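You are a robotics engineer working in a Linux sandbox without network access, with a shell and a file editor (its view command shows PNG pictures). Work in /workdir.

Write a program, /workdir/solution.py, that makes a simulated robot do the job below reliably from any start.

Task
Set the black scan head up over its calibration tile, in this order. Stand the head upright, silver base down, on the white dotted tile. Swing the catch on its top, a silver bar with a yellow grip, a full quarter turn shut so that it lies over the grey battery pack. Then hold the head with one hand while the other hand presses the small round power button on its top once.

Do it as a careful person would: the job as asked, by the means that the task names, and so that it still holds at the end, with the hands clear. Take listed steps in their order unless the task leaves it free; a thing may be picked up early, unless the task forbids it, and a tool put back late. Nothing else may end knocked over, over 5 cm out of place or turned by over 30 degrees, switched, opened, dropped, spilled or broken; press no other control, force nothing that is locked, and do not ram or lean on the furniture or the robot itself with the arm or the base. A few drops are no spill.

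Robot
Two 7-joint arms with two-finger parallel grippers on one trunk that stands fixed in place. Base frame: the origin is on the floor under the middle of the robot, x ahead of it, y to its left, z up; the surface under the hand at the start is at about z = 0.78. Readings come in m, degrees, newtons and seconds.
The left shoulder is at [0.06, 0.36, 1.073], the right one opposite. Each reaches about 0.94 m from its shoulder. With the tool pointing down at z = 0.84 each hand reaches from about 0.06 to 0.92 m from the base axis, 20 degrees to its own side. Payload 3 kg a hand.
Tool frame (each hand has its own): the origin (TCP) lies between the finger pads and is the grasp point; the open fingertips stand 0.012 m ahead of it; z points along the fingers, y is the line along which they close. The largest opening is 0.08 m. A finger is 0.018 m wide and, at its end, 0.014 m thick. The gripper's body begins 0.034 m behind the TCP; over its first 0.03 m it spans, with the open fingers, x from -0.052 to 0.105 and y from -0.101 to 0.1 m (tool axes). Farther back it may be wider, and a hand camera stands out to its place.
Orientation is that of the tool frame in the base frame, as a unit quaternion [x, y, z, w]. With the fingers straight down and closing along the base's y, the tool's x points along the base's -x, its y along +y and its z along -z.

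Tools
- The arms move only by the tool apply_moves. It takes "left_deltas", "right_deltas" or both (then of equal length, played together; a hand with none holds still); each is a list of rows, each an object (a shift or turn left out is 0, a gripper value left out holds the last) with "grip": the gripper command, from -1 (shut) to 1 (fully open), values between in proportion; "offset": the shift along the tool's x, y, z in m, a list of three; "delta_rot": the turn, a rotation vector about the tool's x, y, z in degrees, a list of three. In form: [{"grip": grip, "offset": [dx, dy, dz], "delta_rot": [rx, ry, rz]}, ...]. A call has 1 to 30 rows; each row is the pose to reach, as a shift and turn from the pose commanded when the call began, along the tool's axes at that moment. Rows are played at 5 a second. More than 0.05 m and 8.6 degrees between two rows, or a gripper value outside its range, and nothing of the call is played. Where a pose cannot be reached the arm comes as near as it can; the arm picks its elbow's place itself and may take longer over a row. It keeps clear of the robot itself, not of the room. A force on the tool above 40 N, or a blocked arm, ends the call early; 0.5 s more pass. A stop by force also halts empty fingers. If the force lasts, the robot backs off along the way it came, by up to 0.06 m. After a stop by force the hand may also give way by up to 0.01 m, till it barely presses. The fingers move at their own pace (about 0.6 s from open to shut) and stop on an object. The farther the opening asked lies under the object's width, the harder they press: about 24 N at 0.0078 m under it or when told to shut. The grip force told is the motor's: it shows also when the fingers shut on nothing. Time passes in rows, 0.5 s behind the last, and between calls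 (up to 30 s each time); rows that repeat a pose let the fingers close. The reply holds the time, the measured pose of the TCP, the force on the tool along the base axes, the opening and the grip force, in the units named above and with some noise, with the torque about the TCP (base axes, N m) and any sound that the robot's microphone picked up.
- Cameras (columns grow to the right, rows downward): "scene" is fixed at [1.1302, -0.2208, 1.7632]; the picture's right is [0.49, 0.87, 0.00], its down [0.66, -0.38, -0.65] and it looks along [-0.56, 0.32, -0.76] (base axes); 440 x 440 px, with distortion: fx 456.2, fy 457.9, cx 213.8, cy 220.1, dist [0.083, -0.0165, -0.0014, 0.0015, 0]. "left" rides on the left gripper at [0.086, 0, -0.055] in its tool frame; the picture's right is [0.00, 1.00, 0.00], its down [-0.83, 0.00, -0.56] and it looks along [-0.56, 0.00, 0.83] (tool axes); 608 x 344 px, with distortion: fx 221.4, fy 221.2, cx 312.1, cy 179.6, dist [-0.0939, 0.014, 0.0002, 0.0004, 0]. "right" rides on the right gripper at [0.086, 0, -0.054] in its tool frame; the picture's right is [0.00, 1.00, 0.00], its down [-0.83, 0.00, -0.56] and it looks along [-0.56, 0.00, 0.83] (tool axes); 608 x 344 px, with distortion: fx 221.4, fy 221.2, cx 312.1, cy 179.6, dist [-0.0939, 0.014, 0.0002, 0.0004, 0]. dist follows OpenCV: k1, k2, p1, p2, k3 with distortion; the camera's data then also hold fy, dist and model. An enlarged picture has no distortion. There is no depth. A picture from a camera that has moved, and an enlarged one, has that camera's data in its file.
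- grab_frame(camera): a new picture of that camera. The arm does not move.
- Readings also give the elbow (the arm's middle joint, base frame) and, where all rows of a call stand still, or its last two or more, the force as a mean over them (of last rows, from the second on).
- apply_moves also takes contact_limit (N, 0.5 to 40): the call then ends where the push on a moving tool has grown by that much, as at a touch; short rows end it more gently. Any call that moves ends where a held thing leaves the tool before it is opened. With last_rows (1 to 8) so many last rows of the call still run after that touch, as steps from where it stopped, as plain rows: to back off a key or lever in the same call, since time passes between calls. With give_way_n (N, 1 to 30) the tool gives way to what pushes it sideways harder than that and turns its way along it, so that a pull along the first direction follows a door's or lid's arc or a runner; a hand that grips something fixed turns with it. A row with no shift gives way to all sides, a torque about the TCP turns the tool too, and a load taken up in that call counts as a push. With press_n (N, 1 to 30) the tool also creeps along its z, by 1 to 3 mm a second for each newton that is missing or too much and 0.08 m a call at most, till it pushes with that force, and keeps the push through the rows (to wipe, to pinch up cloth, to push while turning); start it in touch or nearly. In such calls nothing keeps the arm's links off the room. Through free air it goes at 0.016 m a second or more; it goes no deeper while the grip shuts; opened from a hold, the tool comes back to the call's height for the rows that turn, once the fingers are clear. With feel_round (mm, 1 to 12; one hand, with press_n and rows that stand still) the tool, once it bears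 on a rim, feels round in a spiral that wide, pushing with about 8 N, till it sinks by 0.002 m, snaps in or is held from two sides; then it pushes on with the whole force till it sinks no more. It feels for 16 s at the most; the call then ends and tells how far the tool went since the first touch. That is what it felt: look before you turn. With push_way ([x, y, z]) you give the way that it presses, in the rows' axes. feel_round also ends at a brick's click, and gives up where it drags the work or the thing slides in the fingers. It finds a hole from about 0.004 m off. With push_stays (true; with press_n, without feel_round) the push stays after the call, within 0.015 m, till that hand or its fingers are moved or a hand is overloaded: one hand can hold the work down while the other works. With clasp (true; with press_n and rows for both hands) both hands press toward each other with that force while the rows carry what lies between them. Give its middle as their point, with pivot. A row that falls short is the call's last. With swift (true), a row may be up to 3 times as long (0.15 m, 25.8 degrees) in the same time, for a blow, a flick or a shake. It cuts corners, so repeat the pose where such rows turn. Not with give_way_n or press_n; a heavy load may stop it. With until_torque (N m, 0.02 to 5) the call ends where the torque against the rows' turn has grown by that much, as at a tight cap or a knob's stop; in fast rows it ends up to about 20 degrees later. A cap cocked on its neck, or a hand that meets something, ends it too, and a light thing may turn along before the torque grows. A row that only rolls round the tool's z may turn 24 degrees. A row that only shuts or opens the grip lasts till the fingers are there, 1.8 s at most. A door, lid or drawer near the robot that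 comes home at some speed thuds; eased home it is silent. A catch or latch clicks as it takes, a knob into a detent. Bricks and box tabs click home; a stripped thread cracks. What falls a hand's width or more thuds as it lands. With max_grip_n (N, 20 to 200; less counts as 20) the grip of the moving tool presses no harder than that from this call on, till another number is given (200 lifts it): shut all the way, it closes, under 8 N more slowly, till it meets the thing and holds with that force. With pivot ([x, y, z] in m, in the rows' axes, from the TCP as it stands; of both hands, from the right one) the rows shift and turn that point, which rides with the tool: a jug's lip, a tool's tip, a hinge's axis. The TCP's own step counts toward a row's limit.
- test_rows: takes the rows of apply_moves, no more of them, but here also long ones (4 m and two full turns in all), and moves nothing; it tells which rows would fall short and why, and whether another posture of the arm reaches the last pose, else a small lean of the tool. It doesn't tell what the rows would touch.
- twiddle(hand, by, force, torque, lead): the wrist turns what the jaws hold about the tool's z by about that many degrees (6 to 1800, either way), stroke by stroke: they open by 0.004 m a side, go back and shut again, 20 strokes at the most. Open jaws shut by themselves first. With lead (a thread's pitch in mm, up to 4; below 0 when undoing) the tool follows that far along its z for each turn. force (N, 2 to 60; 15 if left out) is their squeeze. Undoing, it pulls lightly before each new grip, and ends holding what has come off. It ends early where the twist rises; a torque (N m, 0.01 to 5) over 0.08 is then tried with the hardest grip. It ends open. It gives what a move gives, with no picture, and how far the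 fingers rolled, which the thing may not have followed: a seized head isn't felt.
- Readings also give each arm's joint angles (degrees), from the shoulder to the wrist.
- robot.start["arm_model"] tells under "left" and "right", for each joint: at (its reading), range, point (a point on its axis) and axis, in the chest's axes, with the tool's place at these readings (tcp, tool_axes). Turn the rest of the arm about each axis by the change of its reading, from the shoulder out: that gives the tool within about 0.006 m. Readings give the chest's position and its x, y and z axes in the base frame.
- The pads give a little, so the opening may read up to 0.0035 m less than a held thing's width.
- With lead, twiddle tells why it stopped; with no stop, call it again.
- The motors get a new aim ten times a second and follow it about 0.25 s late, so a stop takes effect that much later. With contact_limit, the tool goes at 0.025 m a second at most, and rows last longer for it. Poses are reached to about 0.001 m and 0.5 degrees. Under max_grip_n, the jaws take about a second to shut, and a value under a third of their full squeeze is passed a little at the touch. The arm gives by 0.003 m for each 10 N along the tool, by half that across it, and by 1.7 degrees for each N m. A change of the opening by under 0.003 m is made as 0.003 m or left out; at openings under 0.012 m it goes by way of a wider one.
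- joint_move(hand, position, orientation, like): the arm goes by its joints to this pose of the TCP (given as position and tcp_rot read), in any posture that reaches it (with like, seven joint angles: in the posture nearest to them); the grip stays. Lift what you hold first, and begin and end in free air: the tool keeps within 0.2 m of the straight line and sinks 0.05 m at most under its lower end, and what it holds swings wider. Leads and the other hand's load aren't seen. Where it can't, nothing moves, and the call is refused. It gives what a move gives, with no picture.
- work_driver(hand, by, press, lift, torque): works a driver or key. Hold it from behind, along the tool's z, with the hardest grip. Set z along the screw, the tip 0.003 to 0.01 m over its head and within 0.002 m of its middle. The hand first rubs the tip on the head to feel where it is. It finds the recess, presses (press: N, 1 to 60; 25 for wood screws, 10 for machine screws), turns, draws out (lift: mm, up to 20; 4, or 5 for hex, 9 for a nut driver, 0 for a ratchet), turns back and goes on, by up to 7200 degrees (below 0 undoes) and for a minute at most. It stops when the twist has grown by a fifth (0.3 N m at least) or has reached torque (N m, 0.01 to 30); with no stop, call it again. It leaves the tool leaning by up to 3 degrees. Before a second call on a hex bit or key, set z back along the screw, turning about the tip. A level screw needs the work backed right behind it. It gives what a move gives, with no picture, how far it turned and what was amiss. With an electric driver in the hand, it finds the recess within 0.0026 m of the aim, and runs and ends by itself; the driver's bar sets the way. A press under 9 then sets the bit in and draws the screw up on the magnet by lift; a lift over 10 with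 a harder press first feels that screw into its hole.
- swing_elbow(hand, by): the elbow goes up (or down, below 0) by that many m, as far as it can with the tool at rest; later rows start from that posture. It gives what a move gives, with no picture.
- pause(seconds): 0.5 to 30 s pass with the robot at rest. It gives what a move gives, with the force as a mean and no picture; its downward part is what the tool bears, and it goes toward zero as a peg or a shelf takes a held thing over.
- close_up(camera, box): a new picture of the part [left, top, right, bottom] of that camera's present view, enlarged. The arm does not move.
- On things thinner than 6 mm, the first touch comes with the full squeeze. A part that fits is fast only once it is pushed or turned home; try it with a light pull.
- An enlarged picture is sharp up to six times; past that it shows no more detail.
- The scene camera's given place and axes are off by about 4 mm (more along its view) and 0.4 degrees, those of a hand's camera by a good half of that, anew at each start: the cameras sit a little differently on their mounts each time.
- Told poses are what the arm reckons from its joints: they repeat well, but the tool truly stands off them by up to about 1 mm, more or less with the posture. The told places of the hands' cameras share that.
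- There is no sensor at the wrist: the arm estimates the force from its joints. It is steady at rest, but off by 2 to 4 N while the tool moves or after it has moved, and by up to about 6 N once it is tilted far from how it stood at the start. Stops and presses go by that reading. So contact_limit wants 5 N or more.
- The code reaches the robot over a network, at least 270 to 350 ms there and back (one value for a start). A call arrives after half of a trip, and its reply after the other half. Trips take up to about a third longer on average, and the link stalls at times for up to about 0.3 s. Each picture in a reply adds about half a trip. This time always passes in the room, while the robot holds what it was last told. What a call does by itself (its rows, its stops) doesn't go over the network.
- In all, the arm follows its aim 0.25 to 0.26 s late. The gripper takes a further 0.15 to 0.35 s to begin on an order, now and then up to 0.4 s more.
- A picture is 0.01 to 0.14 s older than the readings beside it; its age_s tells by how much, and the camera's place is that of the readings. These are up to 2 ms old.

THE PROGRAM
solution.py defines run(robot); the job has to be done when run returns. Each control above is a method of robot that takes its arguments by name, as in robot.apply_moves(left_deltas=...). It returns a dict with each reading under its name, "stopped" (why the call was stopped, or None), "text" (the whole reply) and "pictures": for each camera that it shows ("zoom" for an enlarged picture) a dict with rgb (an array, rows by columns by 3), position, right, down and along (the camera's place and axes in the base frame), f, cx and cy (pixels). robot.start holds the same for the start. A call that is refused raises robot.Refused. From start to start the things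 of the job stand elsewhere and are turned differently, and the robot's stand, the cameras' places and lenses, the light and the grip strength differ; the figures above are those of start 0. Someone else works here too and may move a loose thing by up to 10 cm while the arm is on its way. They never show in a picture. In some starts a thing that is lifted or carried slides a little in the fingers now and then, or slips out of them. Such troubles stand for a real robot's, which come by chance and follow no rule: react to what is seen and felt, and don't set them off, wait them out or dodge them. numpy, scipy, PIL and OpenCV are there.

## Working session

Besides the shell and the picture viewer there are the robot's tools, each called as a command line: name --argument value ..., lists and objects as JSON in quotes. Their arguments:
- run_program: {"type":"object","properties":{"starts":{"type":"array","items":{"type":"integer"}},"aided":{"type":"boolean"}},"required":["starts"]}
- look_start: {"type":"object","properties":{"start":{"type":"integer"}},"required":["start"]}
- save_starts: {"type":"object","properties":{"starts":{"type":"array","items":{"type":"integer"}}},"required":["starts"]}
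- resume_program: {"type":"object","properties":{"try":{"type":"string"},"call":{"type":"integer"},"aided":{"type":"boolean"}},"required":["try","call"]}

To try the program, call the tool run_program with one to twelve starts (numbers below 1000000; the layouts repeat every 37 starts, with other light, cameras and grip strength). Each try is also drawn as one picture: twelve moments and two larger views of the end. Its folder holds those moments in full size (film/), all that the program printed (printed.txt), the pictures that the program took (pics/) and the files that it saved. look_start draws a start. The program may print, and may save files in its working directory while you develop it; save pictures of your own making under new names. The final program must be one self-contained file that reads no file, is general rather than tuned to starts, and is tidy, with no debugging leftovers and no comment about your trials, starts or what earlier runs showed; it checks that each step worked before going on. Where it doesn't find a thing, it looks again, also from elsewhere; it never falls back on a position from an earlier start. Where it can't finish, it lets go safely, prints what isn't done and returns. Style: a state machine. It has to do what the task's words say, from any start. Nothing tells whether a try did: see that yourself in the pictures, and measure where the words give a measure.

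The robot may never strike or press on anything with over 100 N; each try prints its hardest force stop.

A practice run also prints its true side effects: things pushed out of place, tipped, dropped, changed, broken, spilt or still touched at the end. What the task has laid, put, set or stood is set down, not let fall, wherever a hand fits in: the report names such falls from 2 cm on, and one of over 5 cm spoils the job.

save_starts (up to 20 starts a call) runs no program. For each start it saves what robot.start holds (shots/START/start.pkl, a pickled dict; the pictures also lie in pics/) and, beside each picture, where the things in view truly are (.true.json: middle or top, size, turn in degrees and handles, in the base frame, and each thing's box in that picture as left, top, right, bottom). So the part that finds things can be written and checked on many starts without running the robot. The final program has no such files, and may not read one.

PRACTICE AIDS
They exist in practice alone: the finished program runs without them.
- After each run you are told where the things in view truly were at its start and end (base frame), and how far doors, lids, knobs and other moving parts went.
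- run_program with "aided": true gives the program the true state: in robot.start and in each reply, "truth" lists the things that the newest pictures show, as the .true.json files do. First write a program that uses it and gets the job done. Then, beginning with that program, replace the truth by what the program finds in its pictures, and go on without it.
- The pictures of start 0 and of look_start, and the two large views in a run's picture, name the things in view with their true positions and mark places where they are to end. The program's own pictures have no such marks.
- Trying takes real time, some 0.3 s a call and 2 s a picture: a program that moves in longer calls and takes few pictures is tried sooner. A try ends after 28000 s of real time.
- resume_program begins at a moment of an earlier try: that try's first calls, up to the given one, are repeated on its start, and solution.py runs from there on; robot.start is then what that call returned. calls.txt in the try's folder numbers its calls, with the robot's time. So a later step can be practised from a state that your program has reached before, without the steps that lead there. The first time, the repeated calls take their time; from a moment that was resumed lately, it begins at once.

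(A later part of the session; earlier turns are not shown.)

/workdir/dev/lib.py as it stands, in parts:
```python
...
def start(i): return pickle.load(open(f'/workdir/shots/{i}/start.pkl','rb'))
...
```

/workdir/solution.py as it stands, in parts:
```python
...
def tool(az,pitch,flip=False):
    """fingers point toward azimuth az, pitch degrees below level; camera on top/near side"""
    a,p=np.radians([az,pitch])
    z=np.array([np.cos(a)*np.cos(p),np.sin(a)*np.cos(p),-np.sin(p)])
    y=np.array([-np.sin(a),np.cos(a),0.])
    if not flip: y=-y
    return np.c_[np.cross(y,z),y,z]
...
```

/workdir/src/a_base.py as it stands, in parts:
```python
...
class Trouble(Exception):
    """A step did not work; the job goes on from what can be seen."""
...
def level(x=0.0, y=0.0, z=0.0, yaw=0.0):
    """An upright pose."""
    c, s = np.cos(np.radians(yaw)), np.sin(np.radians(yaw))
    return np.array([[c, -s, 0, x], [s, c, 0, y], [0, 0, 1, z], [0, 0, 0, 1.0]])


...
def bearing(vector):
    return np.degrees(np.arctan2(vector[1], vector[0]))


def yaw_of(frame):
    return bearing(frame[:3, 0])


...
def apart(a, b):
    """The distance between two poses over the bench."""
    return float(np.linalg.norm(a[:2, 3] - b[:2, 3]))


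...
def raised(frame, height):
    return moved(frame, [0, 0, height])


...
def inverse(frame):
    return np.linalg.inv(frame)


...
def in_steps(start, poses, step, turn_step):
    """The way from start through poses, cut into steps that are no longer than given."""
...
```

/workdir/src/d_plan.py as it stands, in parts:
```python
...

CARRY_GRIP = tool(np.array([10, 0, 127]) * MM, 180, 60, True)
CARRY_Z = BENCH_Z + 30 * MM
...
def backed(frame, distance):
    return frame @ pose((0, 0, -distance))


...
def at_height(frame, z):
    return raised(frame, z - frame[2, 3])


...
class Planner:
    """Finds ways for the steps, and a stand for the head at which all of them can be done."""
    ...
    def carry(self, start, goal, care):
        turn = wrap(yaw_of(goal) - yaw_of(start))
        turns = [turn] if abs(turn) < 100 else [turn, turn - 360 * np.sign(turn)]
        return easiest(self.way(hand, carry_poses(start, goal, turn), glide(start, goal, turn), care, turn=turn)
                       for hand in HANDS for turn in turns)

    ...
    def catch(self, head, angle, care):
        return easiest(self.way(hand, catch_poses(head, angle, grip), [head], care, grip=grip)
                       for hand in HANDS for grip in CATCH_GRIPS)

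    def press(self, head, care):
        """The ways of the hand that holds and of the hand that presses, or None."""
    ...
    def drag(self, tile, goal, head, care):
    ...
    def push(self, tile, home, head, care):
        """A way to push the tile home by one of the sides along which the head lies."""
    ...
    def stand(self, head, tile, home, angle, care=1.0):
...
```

```bash
cd /workdir; cat > src/e_hands.py <<'EOF'

# ---------------------------------------------------------------- moving the hands

class Hands:
    """Moves the hands, and keeps what they were last told and what they last read."""

    def __init__(self, robot):
        self.robot, self.reply = robot, robot.start
        self.aim = {hand: self.pose(hand) for hand in HANDS}

    def read(self, hand, name):
        return self.reply[f"{hand}_{name}"]

    def pose(self, hand):
        return pose(self.read(hand, "position"), Rotation.from_quat(self.read(hand, "tcp_rot")).as_matrix())

    def rows(self, hand, poses):
        changes = [inverse(self.aim[hand]) @ step for step in poses]
        return [{"offset": change[:3, 3].tolist(),
                 "delta_rot": Rotation.from_matrix(change[:3, :3]).as_rotvec(degrees=True).tolist()}
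                for change in changes]

    def play(self, hand, steps, grip=None, **options):
        """Play poses as rows; tells whether a touch or the like stopped them."""
        for first in range(0, len(steps), 30):
            part = steps[first:first + 30]
            rows = [row if grip is None else {**row, "grip": grip} for row in self.rows(hand, part)]
            self.reply = self.robot.apply_moves(**{f"{hand}_deltas": rows}, **options)
            stopped = bool(self.reply["stopped"])
            self.aim[hand] = self.pose(hand) if stopped or "press_n" in options else part[-1]
            if stopped:
                return True
        return False

    def feel(self, hand, poses, speed=0.2, **options):
        """Go through the poses; tells whether the hand was stopped on the way."""
        return self.play(hand, in_steps(self.aim[hand], poses, speed / 5, min(8, 70 * speed)), **options)

    def go(self, hand, poses, speed=0.2, **options):
        """Go through the poses, which must succeed."""
        if self.feel(hand, poses, speed, **options):
            raise Trouble(f"the {hand} hand was stopped: {self.reply['stopped']}")
        if np.linalg.norm(self.pose(hand)[:3, 3] - poses[-1][:3, 3]) > 0.015:
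            self.aim[hand] = self.pose(hand)
            raise Trouble(f"the {hand} hand fell short")

    def grip(self, hand, value, **options):
        self.play(hand, [self.aim[hand]] * 2, value, **options)
        return self.read(hand, "opening")

    def swing(self, hand, frame, posture):
        """Go by the joints, high above the bench."""
        try:
            self.reply = self.robot.joint_move(hand=hand, position=frame[:3, 3].tolist(), like=posture.tolist(),
                                               orientation=Rotation.from_matrix(frame[:3, :3]).as_quat().tolist())
        except self.robot.Refused as refusal:
            raise Trouble(f"the {hand} arm cannot swing there: {refusal}")
        self.aim[hand] = self.pose(hand)
        if self.reply["stopped"]:
            raise Trouble(f"the {hand} arm was stopped: {self.reply['stopped']}")
EOF
cat > dev/ex9.py <<'EOF'

import pickle
class Free:
    def is_clear(s,*a): return True
def run(robot):
    hs=Hands(robot); arms={h:Arm(h,robot.start) for h in HANDS}; P=Planner(arms,Free()); T={}
    def truth(name=None,cam='scene'):
        r=robot.grab_frame(camera=cam); T.update({t['name']:t for t in r['truth']})
        if name: pickle.dump(r,open(name+'.pkl','wb'))
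        h=T['black scan head'];t=T['calibration tile']
        return level(*h['centre'][:2],h['foot_top_z'][0],h['yaw'])@level(-.0025),level(*t['centre'][:2],.78,t['yaw'])
    def rep(n,h):
        r=hs.reply; H,U=truth()
        print(n,(r['stopped'] or '')[:30],'F',r[h+'_ft_force'],r[h+'_opening'],H[:3,3].round(4),round(yaw_of(H),1),T['black scan head']['tilt'],'tile',U[:2,3].round(3),round(yaw_of(U)),'catch',T['pack catch lever']['now'],[l for l in r['text'].split(chr(10)) if 'ound' in l or 'heard' in l or 'click' in l])
    def park(h):
        sg=1 if h=='left' else -1; p=np.array([0.4,0.42*sg,1.3]); f=tool(p,bearing(truth()[1][:3,3]-p),90,False)
        hs.swing(h,f,arms[h].way([f],[],1).posture)
    def begin(w,both=True):
        if both: park(HANDS[1-HANDS.index(w.hand)])
        hs.swing(w.hand,w.poses[0],w.posture); print('BEGIN',w.hand,round(w.cost,2),w.posture.round(),np.round(hs.read(w.hand,'joint angles')))
        print(robot.test_rows(**{w.hand+'_deltas':hs.rows(w.hand,w.poses[1:])}))
        return w.hand
    T.update({t['name']:t for t in robot.start['truth']}); H,U=truth(); home=U
    plan=next(p[0] for p in P.stand(H,U,U,90) if p[0].cost<100)
    if plan.tile is not U:
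        w=P.drag(U,plan.tile,H,1); h=begin(w); hs.go(h,[w.poses[1]],grip=0.3); truth('draglook',h)
        hs.go(h,[raised(w.poses[2],0.012)]); hs.feel(h,[raised(w.poses[2],-0.008)],0.01,contact_limit=7); rep('touch',h)
        way=(hs.aim[h][:3,:3].T@[0,0,-1.]).tolist(); hs.play(h,[hs.aim[h]]*4,press_n=15,push_way=way)
        hs.go(h,[at_height(p,hs.aim[h][2,3]) for p in w.poses[3:-2]],0.04,press_n=15,push_way=way); rep('drag',h)
        hs.go(h,[raised(hs.aim[h],0.02),w.poses[-2]],grip=1); truth('draglook2',h); hs.go(h,w.poses[-1:])
    H,U=truth(); w=P.carry(H,plan.head,0.5); h=begin(w); o=HANDS[1-HANDS.index(h)]
    hs.go(h,[w.poses[1]],grip=1); truth('pre',h); hs.go(h,[backed(w.poses[2],0.05)]); truth('pre2',h)
    hs.go(h,[w.poses[2]],contact_limit=8); hs.grip(h,-1); rep('grip',h)
    hs.go(h,[w.poses[3]],0.05); rep('lift',h); truth('held',h); truth('obs0',o)
    hs.go(h,w.poses[4:-4],0.07); rep('carried',h); truth('held2',h); truth('obs1',o); truth('obs1s')
    hs.go(h,[w.poses[-4]],0.015); rep('down',h); hs.grip(h,1); hs.go(h,w.poses[-3:-1],0.1); rep('off',h); truth('post',h); hs.go(h,w.poses[-1:])
    H,U=truth(); w=P.catch(H,90,0.3); h=begin(w); hs.go(h,[w.poses[1]],grip=-0.2); truth('catchlook',h)
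    hs.go(h,[w.poses[2]],contact_limit=8); hs.grip(h,-1,max_grip_n=20); rep('fin',h)
    hs.go(h,w.poses[3:-2],0.06); rep('turned',h); hs.grip(h,-0.2); hs.go(h,w.poses[-2:-1],0.1); rep('off',h); truth('catchlook2',h); hs.go(h,w.poses[-1:],grip=1)
    H,U=truth(); _,a,b=P.press(H,0.3); h=begin(a); hs.go(h,[a.poses[1]],grip=1); truth('holdlook',h); hs.go(h,[a.poses[2]]); truth('holdlook2',h)
    hs.go(h,[a.poses[3]],contact_limit=8); hs.grip(h,-1,max_grip_n=200); rep('hold',h)
    o=begin(b,False); hs.go(o,[b.poses[1]]); truth('presslook',o); hs.go(o,[b.poses[2]],grip=-1); hs.grip(o,-1); truth('hover'); print(hs.pose(o)[2,3],b.poses[3][2,3])
    hs.feel(o,[raised(b.poses[3],-0.003)],0.008,contact_limit=9); rep('press',o); print(hs.reply['text'],T['scan head power button']['now'])
    hs.go(o,[b.poses[2],b.poses[1]],grip=1); print(hs.reply['text'][-200:]); truth('presslook2',o); hs.go(o,b.poses[-1:])
    hs.grip(h,1); hs.go(h,[a.poses[2],a.poses[1]],0.1); truth('holdlook3',h); hs.go(h,a.poses[-1:]); rep('free',h)
    H,U=truth()
    if apart(U,home)>LEEWAY:
        w=P.push(U,home,H,0.3); h=begin(w); hs.go(h,w.poses[1:2],grip=0.5); truth('pushlook',h); hs.go(h,w.poses[2:3]); hs.go(h,w.poses[3:4],contact_limit=8); rep('behind',h)
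        hs.go(h,w.poses[4:6],0.03); rep('pushed',h); hs.go(h,w.poses[6:8],0.1); truth('pushlook2',h); hs.go(h,w.poses[8:]); rep('end',h); print(home[:2,3],yaw_of(home))
EOF
cat src/*.py dev/ex9.py > solution.py
```

```text
(no output)
```

run_program --starts '[37]' --aided true

```text
start 37: the program crashed; ended at 48 s after 26 calls; force stops 0; side effects: calibration tile was pushed out of place; scan head is still touched; picture: runs/012_start37/film.png
truly, at the start (base frame, m): black scan head middle [0.546, -0.068, 0.868], turned 75.0 degrees; calibration tile middle [0.876, 0.257, 0.788], turned 77.0 degrees; pack catch lever middle [0.558, -0.07, 0.964], turned to 90.0 degrees (shut 0.0, open 90.0); scan head power button middle [0.54, -0.016, 0.923], slid to -0.0 (shut 0.0, open 0.002); battery pack middle [0.536, -0.104, 0.939], turned 75.0 degrees
truly, at the end (base frame, m): black scan head middle [0.546, -0.068, 0.868], turned 75.0 degrees; calibration tile middle [0.791, 0.236, 0.788], turned 77.0 degrees; pack catch lever middle [0.558, -0.07, 0.964], turned to 90.0 degrees (shut 0.0, open 90.0); scan head power button middle [0.54, -0.016, 0.923], slid to -0.0 (shut 0.0, open 0.002); battery pack middle [0.536, -0.104, 0.939], turned 75.0 degrees; marker pen middle [0.636, -0.354, 0.789], turned 147.0 degrees; wire brush middle [0.541, -0.407, 0.8], turned 139.0 degrees; large go gauge pin middle [0.795, -0.414, 0.817], turned 135.0 degrees; red thread cap middle [0.965, -0.16, 0.796], turned -141.0 degrees
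truly, parts that move: pack catch lever turns from 0 (shut) to 90 (open) degrees: 90 at the start, 90 to 90 on the way, 90 at the end; scan head power button slides from 0 (shut) to 2 (open) mm: -0 at the start, -0 to -0 on the way, -0 at the end
size': [0.1, 0.1, 0.016], 'yaw': 77.0, 'tilt': 0, 'foot_top_z': [0.78, 0.796]}, {'name': 'pack catch lever', 'centre': [0.558, -0.07, 0.964], 'handles': [[0.549, -0.067, 0.969]], 'moves': 'turns', 'axis': [0.0, 0.0, 1.0], 'pivot': [0.546, -0.066, 0.959], 'now': 90.0, 'shut_open': [0.0, 90.0]}, {'name': 'scan head power button', 'centre': [0.54, -0.016, 0.923], 'handles': [[0.54, -0.016, 0.924]], 'moves': 'slides', 'axis': [0.0, 0.0, -1.0], 'now': -0.0, 'shut_open': [0.0, 0.002]}], 'pictures': {}}
touch stopped in row 10 (left hand): F [-1.5, -1.8, 2.4] 0.0518 [ 0.5454 -0.0704  0.78  ] 75.0 0 tile [0.876 0.257] 77 catch 90.0 []
drag  F [6.9, -2.9, 16.1] 0.0515 [ 0.5454 -0.0704  0.78  ] 75.0 0 tile [0.791 0.24 ] 78 catch 90.0 []
BEGIN left 0.31 [ 41.   6. -14. 102.  33.  69.  91.] [ 36.   6.  -8. 102.  32.  68.  91.]
{'stopped': None, 'text': 'every row is in reach', 'every row is in reach': '', 'truth': [{'name': 'black scan head', 'centre': [0.546, -0.068, 0.868], 'size': [0.163, 0.108, 0.177], 'yaw': 75.0, 'tilt': 0, 'foot_top_z': [0.78, 0.957]}, {'name': 'calibration tile', 'centre': [0.791, 0.236, 0.788], 'size': [0.1, 0.1, 0.016], 'yaw': 77.0, 'tilt': 0, 'foot_top_z': [0.78, 0.796]}, {'name': 'pack catch lever', 'centre': [0.558, -0.07, 0.964], 'handles': [[0.549, -0.067, 0.969]], 'moves': 'turns', 'axis': [0.0, 0.0, 1.0], 'pivot': [0.546, -0.066, 0.959], 'now': 90.0, 'shut_open': [0.0, 90.0]}, {'name': 'scan head power button', 'centre': [0.54, -0.016, 0.923], 'handles': [[0.54, -0.016, 0.924]], 'moves': 'slides', 'axis':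 [0.0, 0.0, -1.0], 'now': -0.0, 'shut_open': [0.0, 0.002]}, {'name': 'battery pack', 'centre': [0.536, -0.104, 0.939], 'size': [0.065, 0.046, 0.034], 'yaw': 75.0, 'tilt': 0, 'foot_top_z': [0.922, 0.956]}], 'pictures': {}}
Traceback (most recent call last):
  File "solution.py", line 823, in run
    hs.go(h,[w.poses[2]],contact_limit=8); hs.grip(h,-1); rep('grip',h)
    ~~~~~^^^^^^^^^^^^^^^^^^^^^^^^^^^^^^^^
  File "solution.py", line 772, in go
    raise Trouble(f"the {hand} hand was stopped: {self.reply['stopped']}")
<run_path>.Trouble: the left hand was stopped: stopped in row 2 (left hand): the force on the tool changed by as much as was asked; the commanded pose now lies on the row's line, as far along as the tool got
```

```bash
cd /workdir; tail -5 runs/012_start37/calls.txt | cut -c1-700; cat dev/cat.py; python3 dev/cat.py 012 pre pre2 draglook draglook2; ls runs/012_start37/film
```

```text
22 42.8 s apply_moves
23 43.1 s grab_frame
24 44.4 s apply_moves
25 44.7 s grab_frame
26 48.0 s apply_moves
import pickle,sys,glob
from PIL import Image
d=sorted(glob.glob('runs/'+sys.argv[1]+'*'))[-1]
ims=[]
for n in sys.argv[2:]:
    r=pickle.load(open(f'{d}/{n}.pkl','rb'))['pictures']; ims.append(Image.fromarray(list(r.values())[0]['rgb']))
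cols=min(len(ims),4 if ims[0].size[0]<500 else 3)
w=max(i.size[0] for i in ims);h=max(i.size[1] for i in ims)
W=Image.new('RGB',(w*cols,h*((len(ims)+cols-1)//cols)))
for k,im in enumerate(ims): W.paste(im,((k%cols)*w,(k//cols)*h))
W.save('dev/v.png')
00_0s.png
01_0s.png
02_9s.png
03_16s.png
04_23s.png
05_23s.png
06_29s.png
07_33s.png
08_34s.png
09_41s.png
10_48s.png
11_48s.png
```

View /workdir/runs/012_start37/film.png

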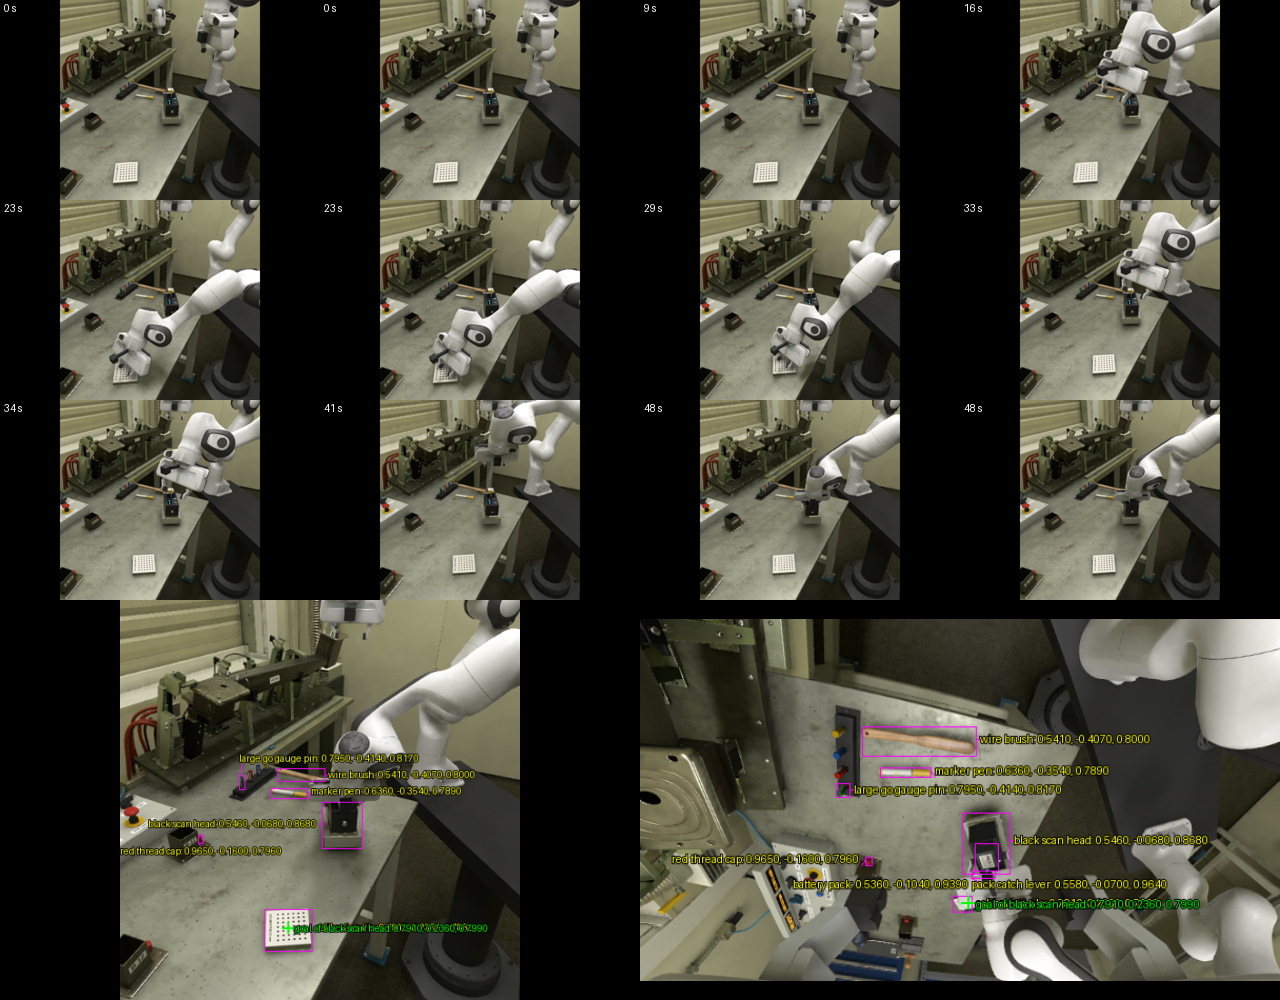

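```bash
cd /workdir; cat > dev/ex10.py <<'EOF'

def run(robot):
    hs=Hands(robot); H=level(.5454,-.0704,.78,75); g=H@CARRY_GRIP
    print(robot.start['text'][:600])
    print((inverse(H)@hs.pose('left'))[:3,3], hs.read('left','ft_force'))
    for k in range(6):
        hs.go('left',[backed(g,0.01-0.002*k)],0.02); r=robot.pause(seconds=0.5); hs.reply=r
        print(10-2*k,(inverse(H)@hs.pose('left'))[:3,3].round(4),r['left_ft_force'],r['left_wrist_torque'])
EOF
cat src/*.py dev/ex10.py > solution.py
```

```text
(no output)
```

resume_program --try "012_start37" --call 26

```text
start 37: the program ran to its end; ended at 62 s after 12 calls; force stops 0; side effects: calibration tile was pushed out of place; scan head is still touched; picture: runs/013_start37/film.png
truly, at the start (base frame, m): black scan head middle [0.546, -0.068, 0.868], turned 75.0 degrees; calibration tile middle [0.876, 0.257, 0.788], turned 77.0 degrees; pack catch lever middle [0.558, -0.07, 0.964], turned to 90.0 degrees (shut 0.0, open 90.0); scan head power button middle [0.54, -0.016, 0.923], slid to -0.0 (shut 0.0, open 0.002); battery pack middle [0.536, -0.104, 0.939], turned 75.0 degrees
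truly, at the end (base frame, m): black scan head middle [0.546, -0.068, 0.868], turned 75.0 degrees; calibration tile middle [0.791, 0.236, 0.788], turned 77.0 degrees; pack catch lever middle [0.558, -0.07, 0.964], turned to 90.0 degrees (shut 0.0, open 90.0); scan head power button middle [0.54, -0.016, 0.923], slid to -0.0 (shut 0.0, open 0.002); battery pack middle [0.536, -0.104, 0.939], turned 75.0 degrees; marker pen middle [0.636, -0.354, 0.789], turned 147.0 degrees; wire brush middle [0.541, -0.407, 0.8], turned 139.0 degrees; large go gauge pin middle [0.795, -0.414, 0.817], turned 135.0 degrees; red thread cap middle [0.965, -0.16, 0.796], turned -141.0 degrees
truly, parts that move: pack catch lever turns from 0 (shut) to 90 (open) degrees: 90 at the start, 90 to 90 on the way, 90 at the end; scan head power button slides from 0 (shut) to 2 (open) mm: -0 at the start, -0 to -0 on the way, -0 at the end
clock: 48.0
left_position: [0.549, -0.06, 0.9079]
left_tcp_rot: [-0.589, 0.765, -0.16, -0.204]
left_ft_force: [2.0, 1.4, 1.4]
left_wrist_torque: [-0.07, 0.28, 0.05]
left_opening: 0.0797
left_grip_force: 0.1
left_joint angles: [40.7, 25.5, -4.7, 111.7, 48.3, 41.4, 75.2]
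left_elbow: [0.2241, 0.2279, 1.323]
right_position: [0.3999, -0.4199, 1.2998]
right_tcp_rot: [-0.495, 0.869, 0.002, 0.0]
right_ft_force: [0.8, -0.6, 0.2]
right_wrist_torque: [0.06, -0.08, -0.01]
right_opening: 0.08
right_grip_force: 0.0
right_joint angles: [-5.8, -35.0, -2.7, 118.1, -1.4, 97.1, -67.5]
right_elbow: [-0.054, -0.35
[ 0.01097738 -0.00078561  0.1279    ] [2.0, 1.4, 1.4]
10 [ 0.0145 -0.0005  0.1358] [1.5, -0.2, -2.3] [-0.1, 0.07, -0.11]
8 [ 0.0132 -0.0003  0.1338] [2.5, 0.2, -1.4] [-0.15, 0.12, -0.04]
6 [ 0.0124 -0.0002  0.1323] [2.3, -0.2, -0.4] [-0.01, 0.23, -0.05]
4 [ 1.140e-02 -1.000e-04  1.304e-01] [0.2, 1.5, -2.1] [-0.15, 0.18, 0.17]
2 [ 0.0099 -0.      0.1288] [1.7, 1.2, -0.7] [-0.18, 0.18, 0.05]
0 [ 0.0101 -0.0003  0.1279] [1.9, 2.6, 1.9] [0.03, 0.13, 0.11]
```

View /workdir/dev/v.png

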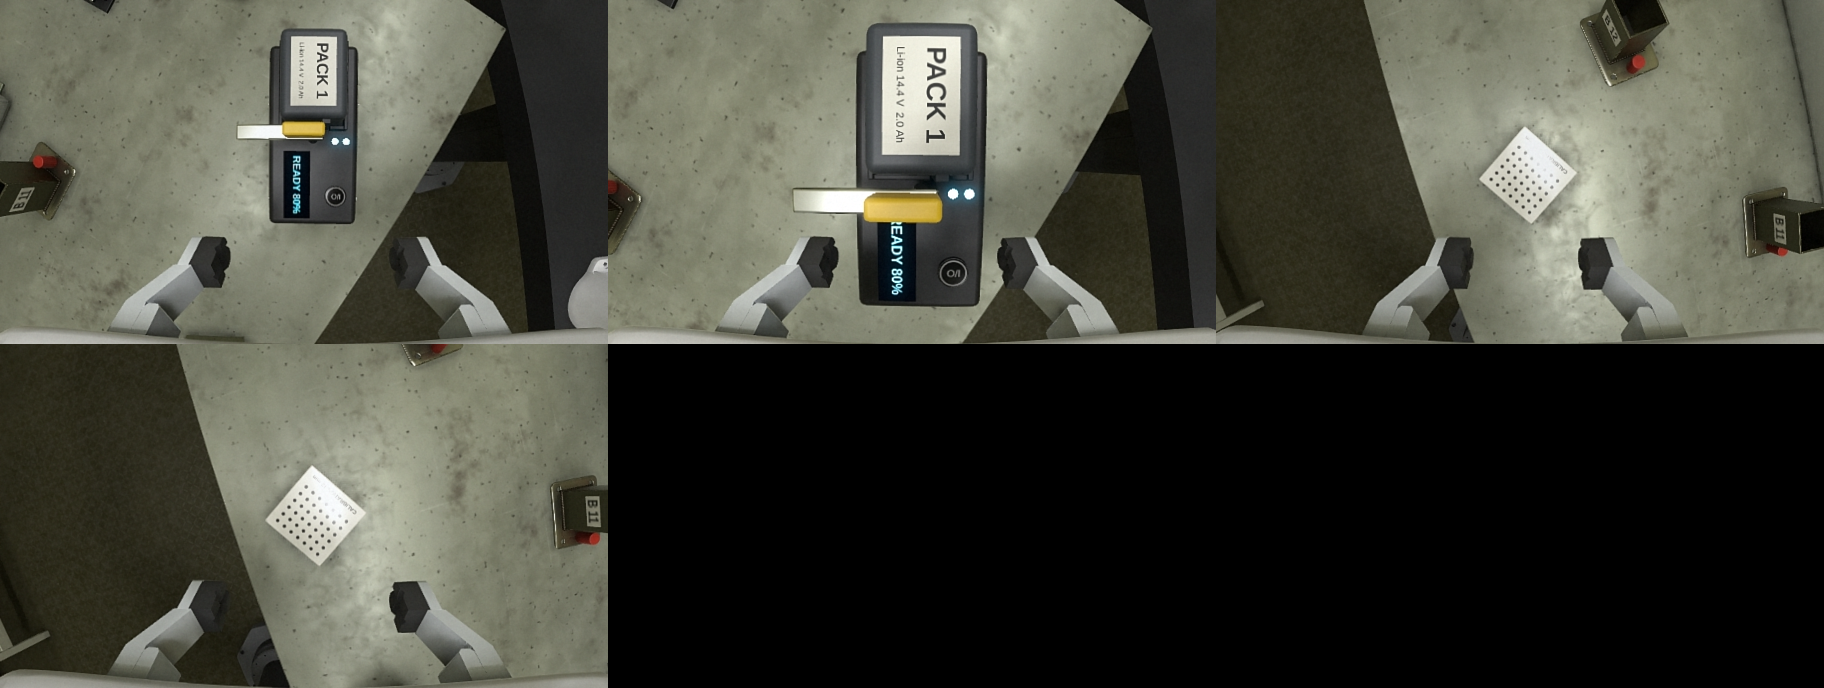

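```bash
cd /workdir; sed -i 's/\[10, 0, 127\]/[10, 0, 129.5]/' src/d_plan.py
python3 - <<'EOF'
s=open('/workdir/dev/ex9.py').read()
s=s.replace("print(robot.test_rows(**{w.hand+'_deltas':hs.rows(w.hand,w.poses[1:])}))","print(robot.test_rows(**{w.hand+'_deltas':hs.rows(w.hand,w.poses[1:])})['text'])")
s=s.replace("hs.go(h,[raised(hs.aim[h],0.02),w.poses[-2]],grip=1)","hs.go(h,[raised(hs.aim[h],0.025)],0.1); hs.go(h,[w.poses[-2]],grip=1)")
open('/workdir/dev/ex9.py','w').write(s)
EOF
cat src/*.py dev/ex9.py > solution.py
```

```text
(no output)
```

run_program --starts '[37]' --aided true

```text
start 37: the program ran to its end; ended at 172 s after 108 calls; force stops 0; side effects: none; picture: runs/014_start37/film.png
truly, at the start (base frame, m): black scan head middle [0.546, -0.068, 0.868], turned 75.0 degrees; calibration tile middle [0.876, 0.257, 0.788], turned 77.0 degrees; pack catch lever middle [0.558, -0.07, 0.964], turned to 90.0 degrees (shut 0.0, open 90.0); scan head power button middle [0.54, -0.016, 0.923], slid to -0.0 (shut 0.0, open 0.002); battery pack middle [0.536, -0.104, 0.939], turned 75.0 degrees
truly, at the end (base frame, m): black scan head middle [0.866, 0.231, 0.884], turned 72.0 degrees; calibration tile middle [0.868, 0.227, 0.788], turned 77.0 degrees; pack catch lever middle [0.863, 0.221, 0.98], turned to 0.0 degrees (shut 0.0, open 90.0); scan head power button middle [0.863, 0.283, 0.939], slid to -0.0 (shut 0.0, open 0.002); battery pack middle [0.854, 0.195, 0.955], turned 72.0 degrees
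truly, parts that move: pack catch lever turns from 0 (shut) to 90 (open) degrees: 90 at the start, -0 to 90 on the way, 0 at the end; scan head power button slides from 0 (shut) to 2 (open) mm: -0 at the start, -0 to 1.4 on the way, -0 at the end
ch
fin  F [0.0, -1.0, 1.2] 0.008 [0.7884 0.2446 0.796 ] 77.0 0 tile [0.79  0.239] 78 catch 89.9 []
turned  F [1.7, -2.3, -0.8] 0.008 [0.7873 0.2416 0.796 ] 73.0 0 tile [0.79  0.239] 78 catch -0.0 ['heard: click']
off  F [-1.5, -1.2, -1.6] 0.032 [0.7873 0.2406 0.796 ] 73.0 0 tile [0.79  0.239] 78 catch -0.0 []
BEGIN right 0.46 [-16.  21.  52. 104.  77.  28.  73.] [-15.  20.  51. 104.  78.  29.  72.]
every row is in reach
hold  F [-2.5, 3.2, -3.5] 0.0739 [0.7873 0.2416 0.796 ] 73.0 0 tile [0.79  0.239] 78 catch 0.0 []
BEGIN left 0.19 [ -20.    8.    9.  103.   49.   74. -104.] [ -14.    8.    3.  102.   50.   75. -104.]
every row is in reach
0.9697 0.9507178707056029
press stopped in row 14 (left hand): F [2.7, -1.1, 0.6] 0.0 [0.7873 0.2416 0.796 ] 73.0 0 tile [0.79  0.239] 78 catch 0.0 ['heard: click']
clock: 134.7
left_position: [0.7837, 0.2974, 0.9533]
left_tcp_rot: [0.569, 0.714, -0.256, 0.318]
left_ft_force: [2.7, -1.1, 0.6]
left_wrist_torque: [0.03, 0.11, -0.03]
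left_opening: 0.0
left_grip_force: 17.3
left_joint angles: [-13.3, 37.9, 11.5, 88.7, 50.2, 57.9, -111.0]
left_elbow: [0.3149, 0.403, 1.273]
right_position: [0.7671, 0.1778, 0.9198]
right_tcp_rot: [0.659, 0.487, 0.461, -0.34]
right_ft_force: [-2.4, 3.4, -3.5]
right_wrist_torque: [0.26, -0.3, -0.02]
right_opening: 0.0739
right_grip_force: 21.7
right_joint angles: [15.8, 68.4, 36.3, 57.7, 62.6, 21.9, 70.4]
right_elbow: [0.353, -0.2261, 1.128]
left joints allow a turn about the tool's z of: [100.0, -230.0]
chest position: [-0.0002, 0.0001, 1.073]
chest axes: [[1.0, 0.0, 0.0], [0.0, 1.0, 0.0], [0.0, 0.0, 1.0]]
heard: click
stopped in row 14 (left hand): the force on the tool changed by as much as was asked; the commanded pose now lies on the row's line, as far along as the tool got 0.0014
ow: [0.353, -0.2261, 1.128]
left joints allow a turn about the tool's z of: [100.0, -230.0]
chest position: [-0.0002, 0.0, 1.073]
chest axes: [[1.0, 0.0, 0.0], [0.0, 1.0, 0.0001], [0.0, -0.0001, 1.0]]
free  F [-1.2, 4.8, -4.1] 0.08 [0.7873 0.2416 0.796 ] 73.0 0 tile [0.79  0.239] 78 catch 0.0 []
BEGIN left 0.25 [ -3.  -7.  12. 125.   7.  29.  -8.] [ -3.  -7.  11. 126.   6.  28.  -8.]
every row is in reach
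behind  F [1.9, -1.1, 0.6] 0.0602 [0.7873 0.2416 0.796 ] 73.0 0 tile [0.79  0.239] 78 catch 0.0 []
pushed  F [-5.0, -1.3, -1.5] 0.0602 [0.8652 0.2286 0.796 ] 72.0 0 tile [0.868 0.227] 77 catch 0.0 []
end  F [0.2, -1.0, 0.2] 0.0602 [0.8652 0.2286 0.796 ] 72.0 0 tile [0.868 0.227] 77 catch 0.0 []
[0.876 0.257] 77.0
```

```bash
cd /workdir; head -22 runs/014_start37/printed.txt | cut -c1-200; python3 dev/cat.py 014 held held2 post catchlook catchlook2 holdlook presslook presslook2 holdlook3 obs0 obs1 pushlook
```

```text
BEGIN left 0.24 [  14.   13.   -3.   97.  -24.   49. -128.] [  14.   12.   -2.   97.  -24.   49. -128.]
every row is in reach
touch stopped in row 10 (left hand): F [-1.8, -2.9, 1.3] 0.0518 [ 0.5454 -0.0704  0.78  ] 75.0 0 tile [0.876 0.257] 77 catch 90.0 []
drag  F [3.6, -2.8, 13.3] 0.0518 [ 0.5454 -0.0704  0.78  ] 75.0 0 tile [0.791 0.24 ] 78 catch 90.0 []
BEGIN left 0.31 [ 41.   6. -14. 102.  33.  69.  91.] [ 37.   6.  -9. 102.  32.  68.  91.]
every row is in reach
grip  F [0.3, 1.0, 0.6] 0.0739 [ 0.5454 -0.0704  0.78  ] 75.0 0 tile [0.79 0.24] 78 catch 90.0 []
lift  F [1.8, 1.9, -20.1] 0.0739 [ 0.5454 -0.0694  0.809 ] 75.0 0 tile [0.79 0.24] 78 catch 90.0 []
carried  F [1.7, -0.5, -18.9] 0.0739 [0.7884 0.2416 0.804 ] 77.0 2 tile [0.79 0.24] 78 catch 90.0 []
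down  F [1.5, 2.2, -7.8] 0.0739 [0.7884 0.2426 0.795 ] 77.0 1 tile [0.79  0.239] 78 catch 90.0 []
off  F [1.2, 1.3, -1.7] 0.08 [0.7884 0.2446 0.796 ] 77.0 0 tile [0.79  0.239] 78 catch 90.0 []
BEGIN left 0.27 [  2.   3.   6. 106.   1.  56.  -5.] [  7.   3.   1. 106.   1.  56.  -5.]
every row is in reach
fin  F [0.0, -1.0, 1.2] 0.008 [0.7884 0.2446 0.796 ] 77.0 0 tile [0.79  0.239] 78 catch 89.9 []
turned  F [1.7, -2.3, -0.8] 0.008 [0.7873 0.2416 0.796 ] 73.0 0 tile [0.79  0.239] 78 catch -0.0 ['heard: click']
off  F [-1.5, -1.2, -1.6] 0.032 [0.7873 0.2406 0.796 ] 73.0 0 tile [0.79  0.239] 78 catch -0.0 []
BEGIN right 0.46 [-16.  21.  52. 104.  77.  28.  73.] [-15.  20.  51. 104.  78.  29.  72.]
every row is in reach
hold  F [-2.5, 3.2, -3.5] 0.0739 [0.7873 0.2416 0.796 ] 73.0 0 tile [0.79  0.239] 78 catch 0.0 []
BEGIN left 0.19 [ -20.    8.    9.  103.   49.   74. -104.] [ -14.    8.    3.  102.   50.   75. -104.]
every row is in reach
0.9697 0.9507178707056029
```

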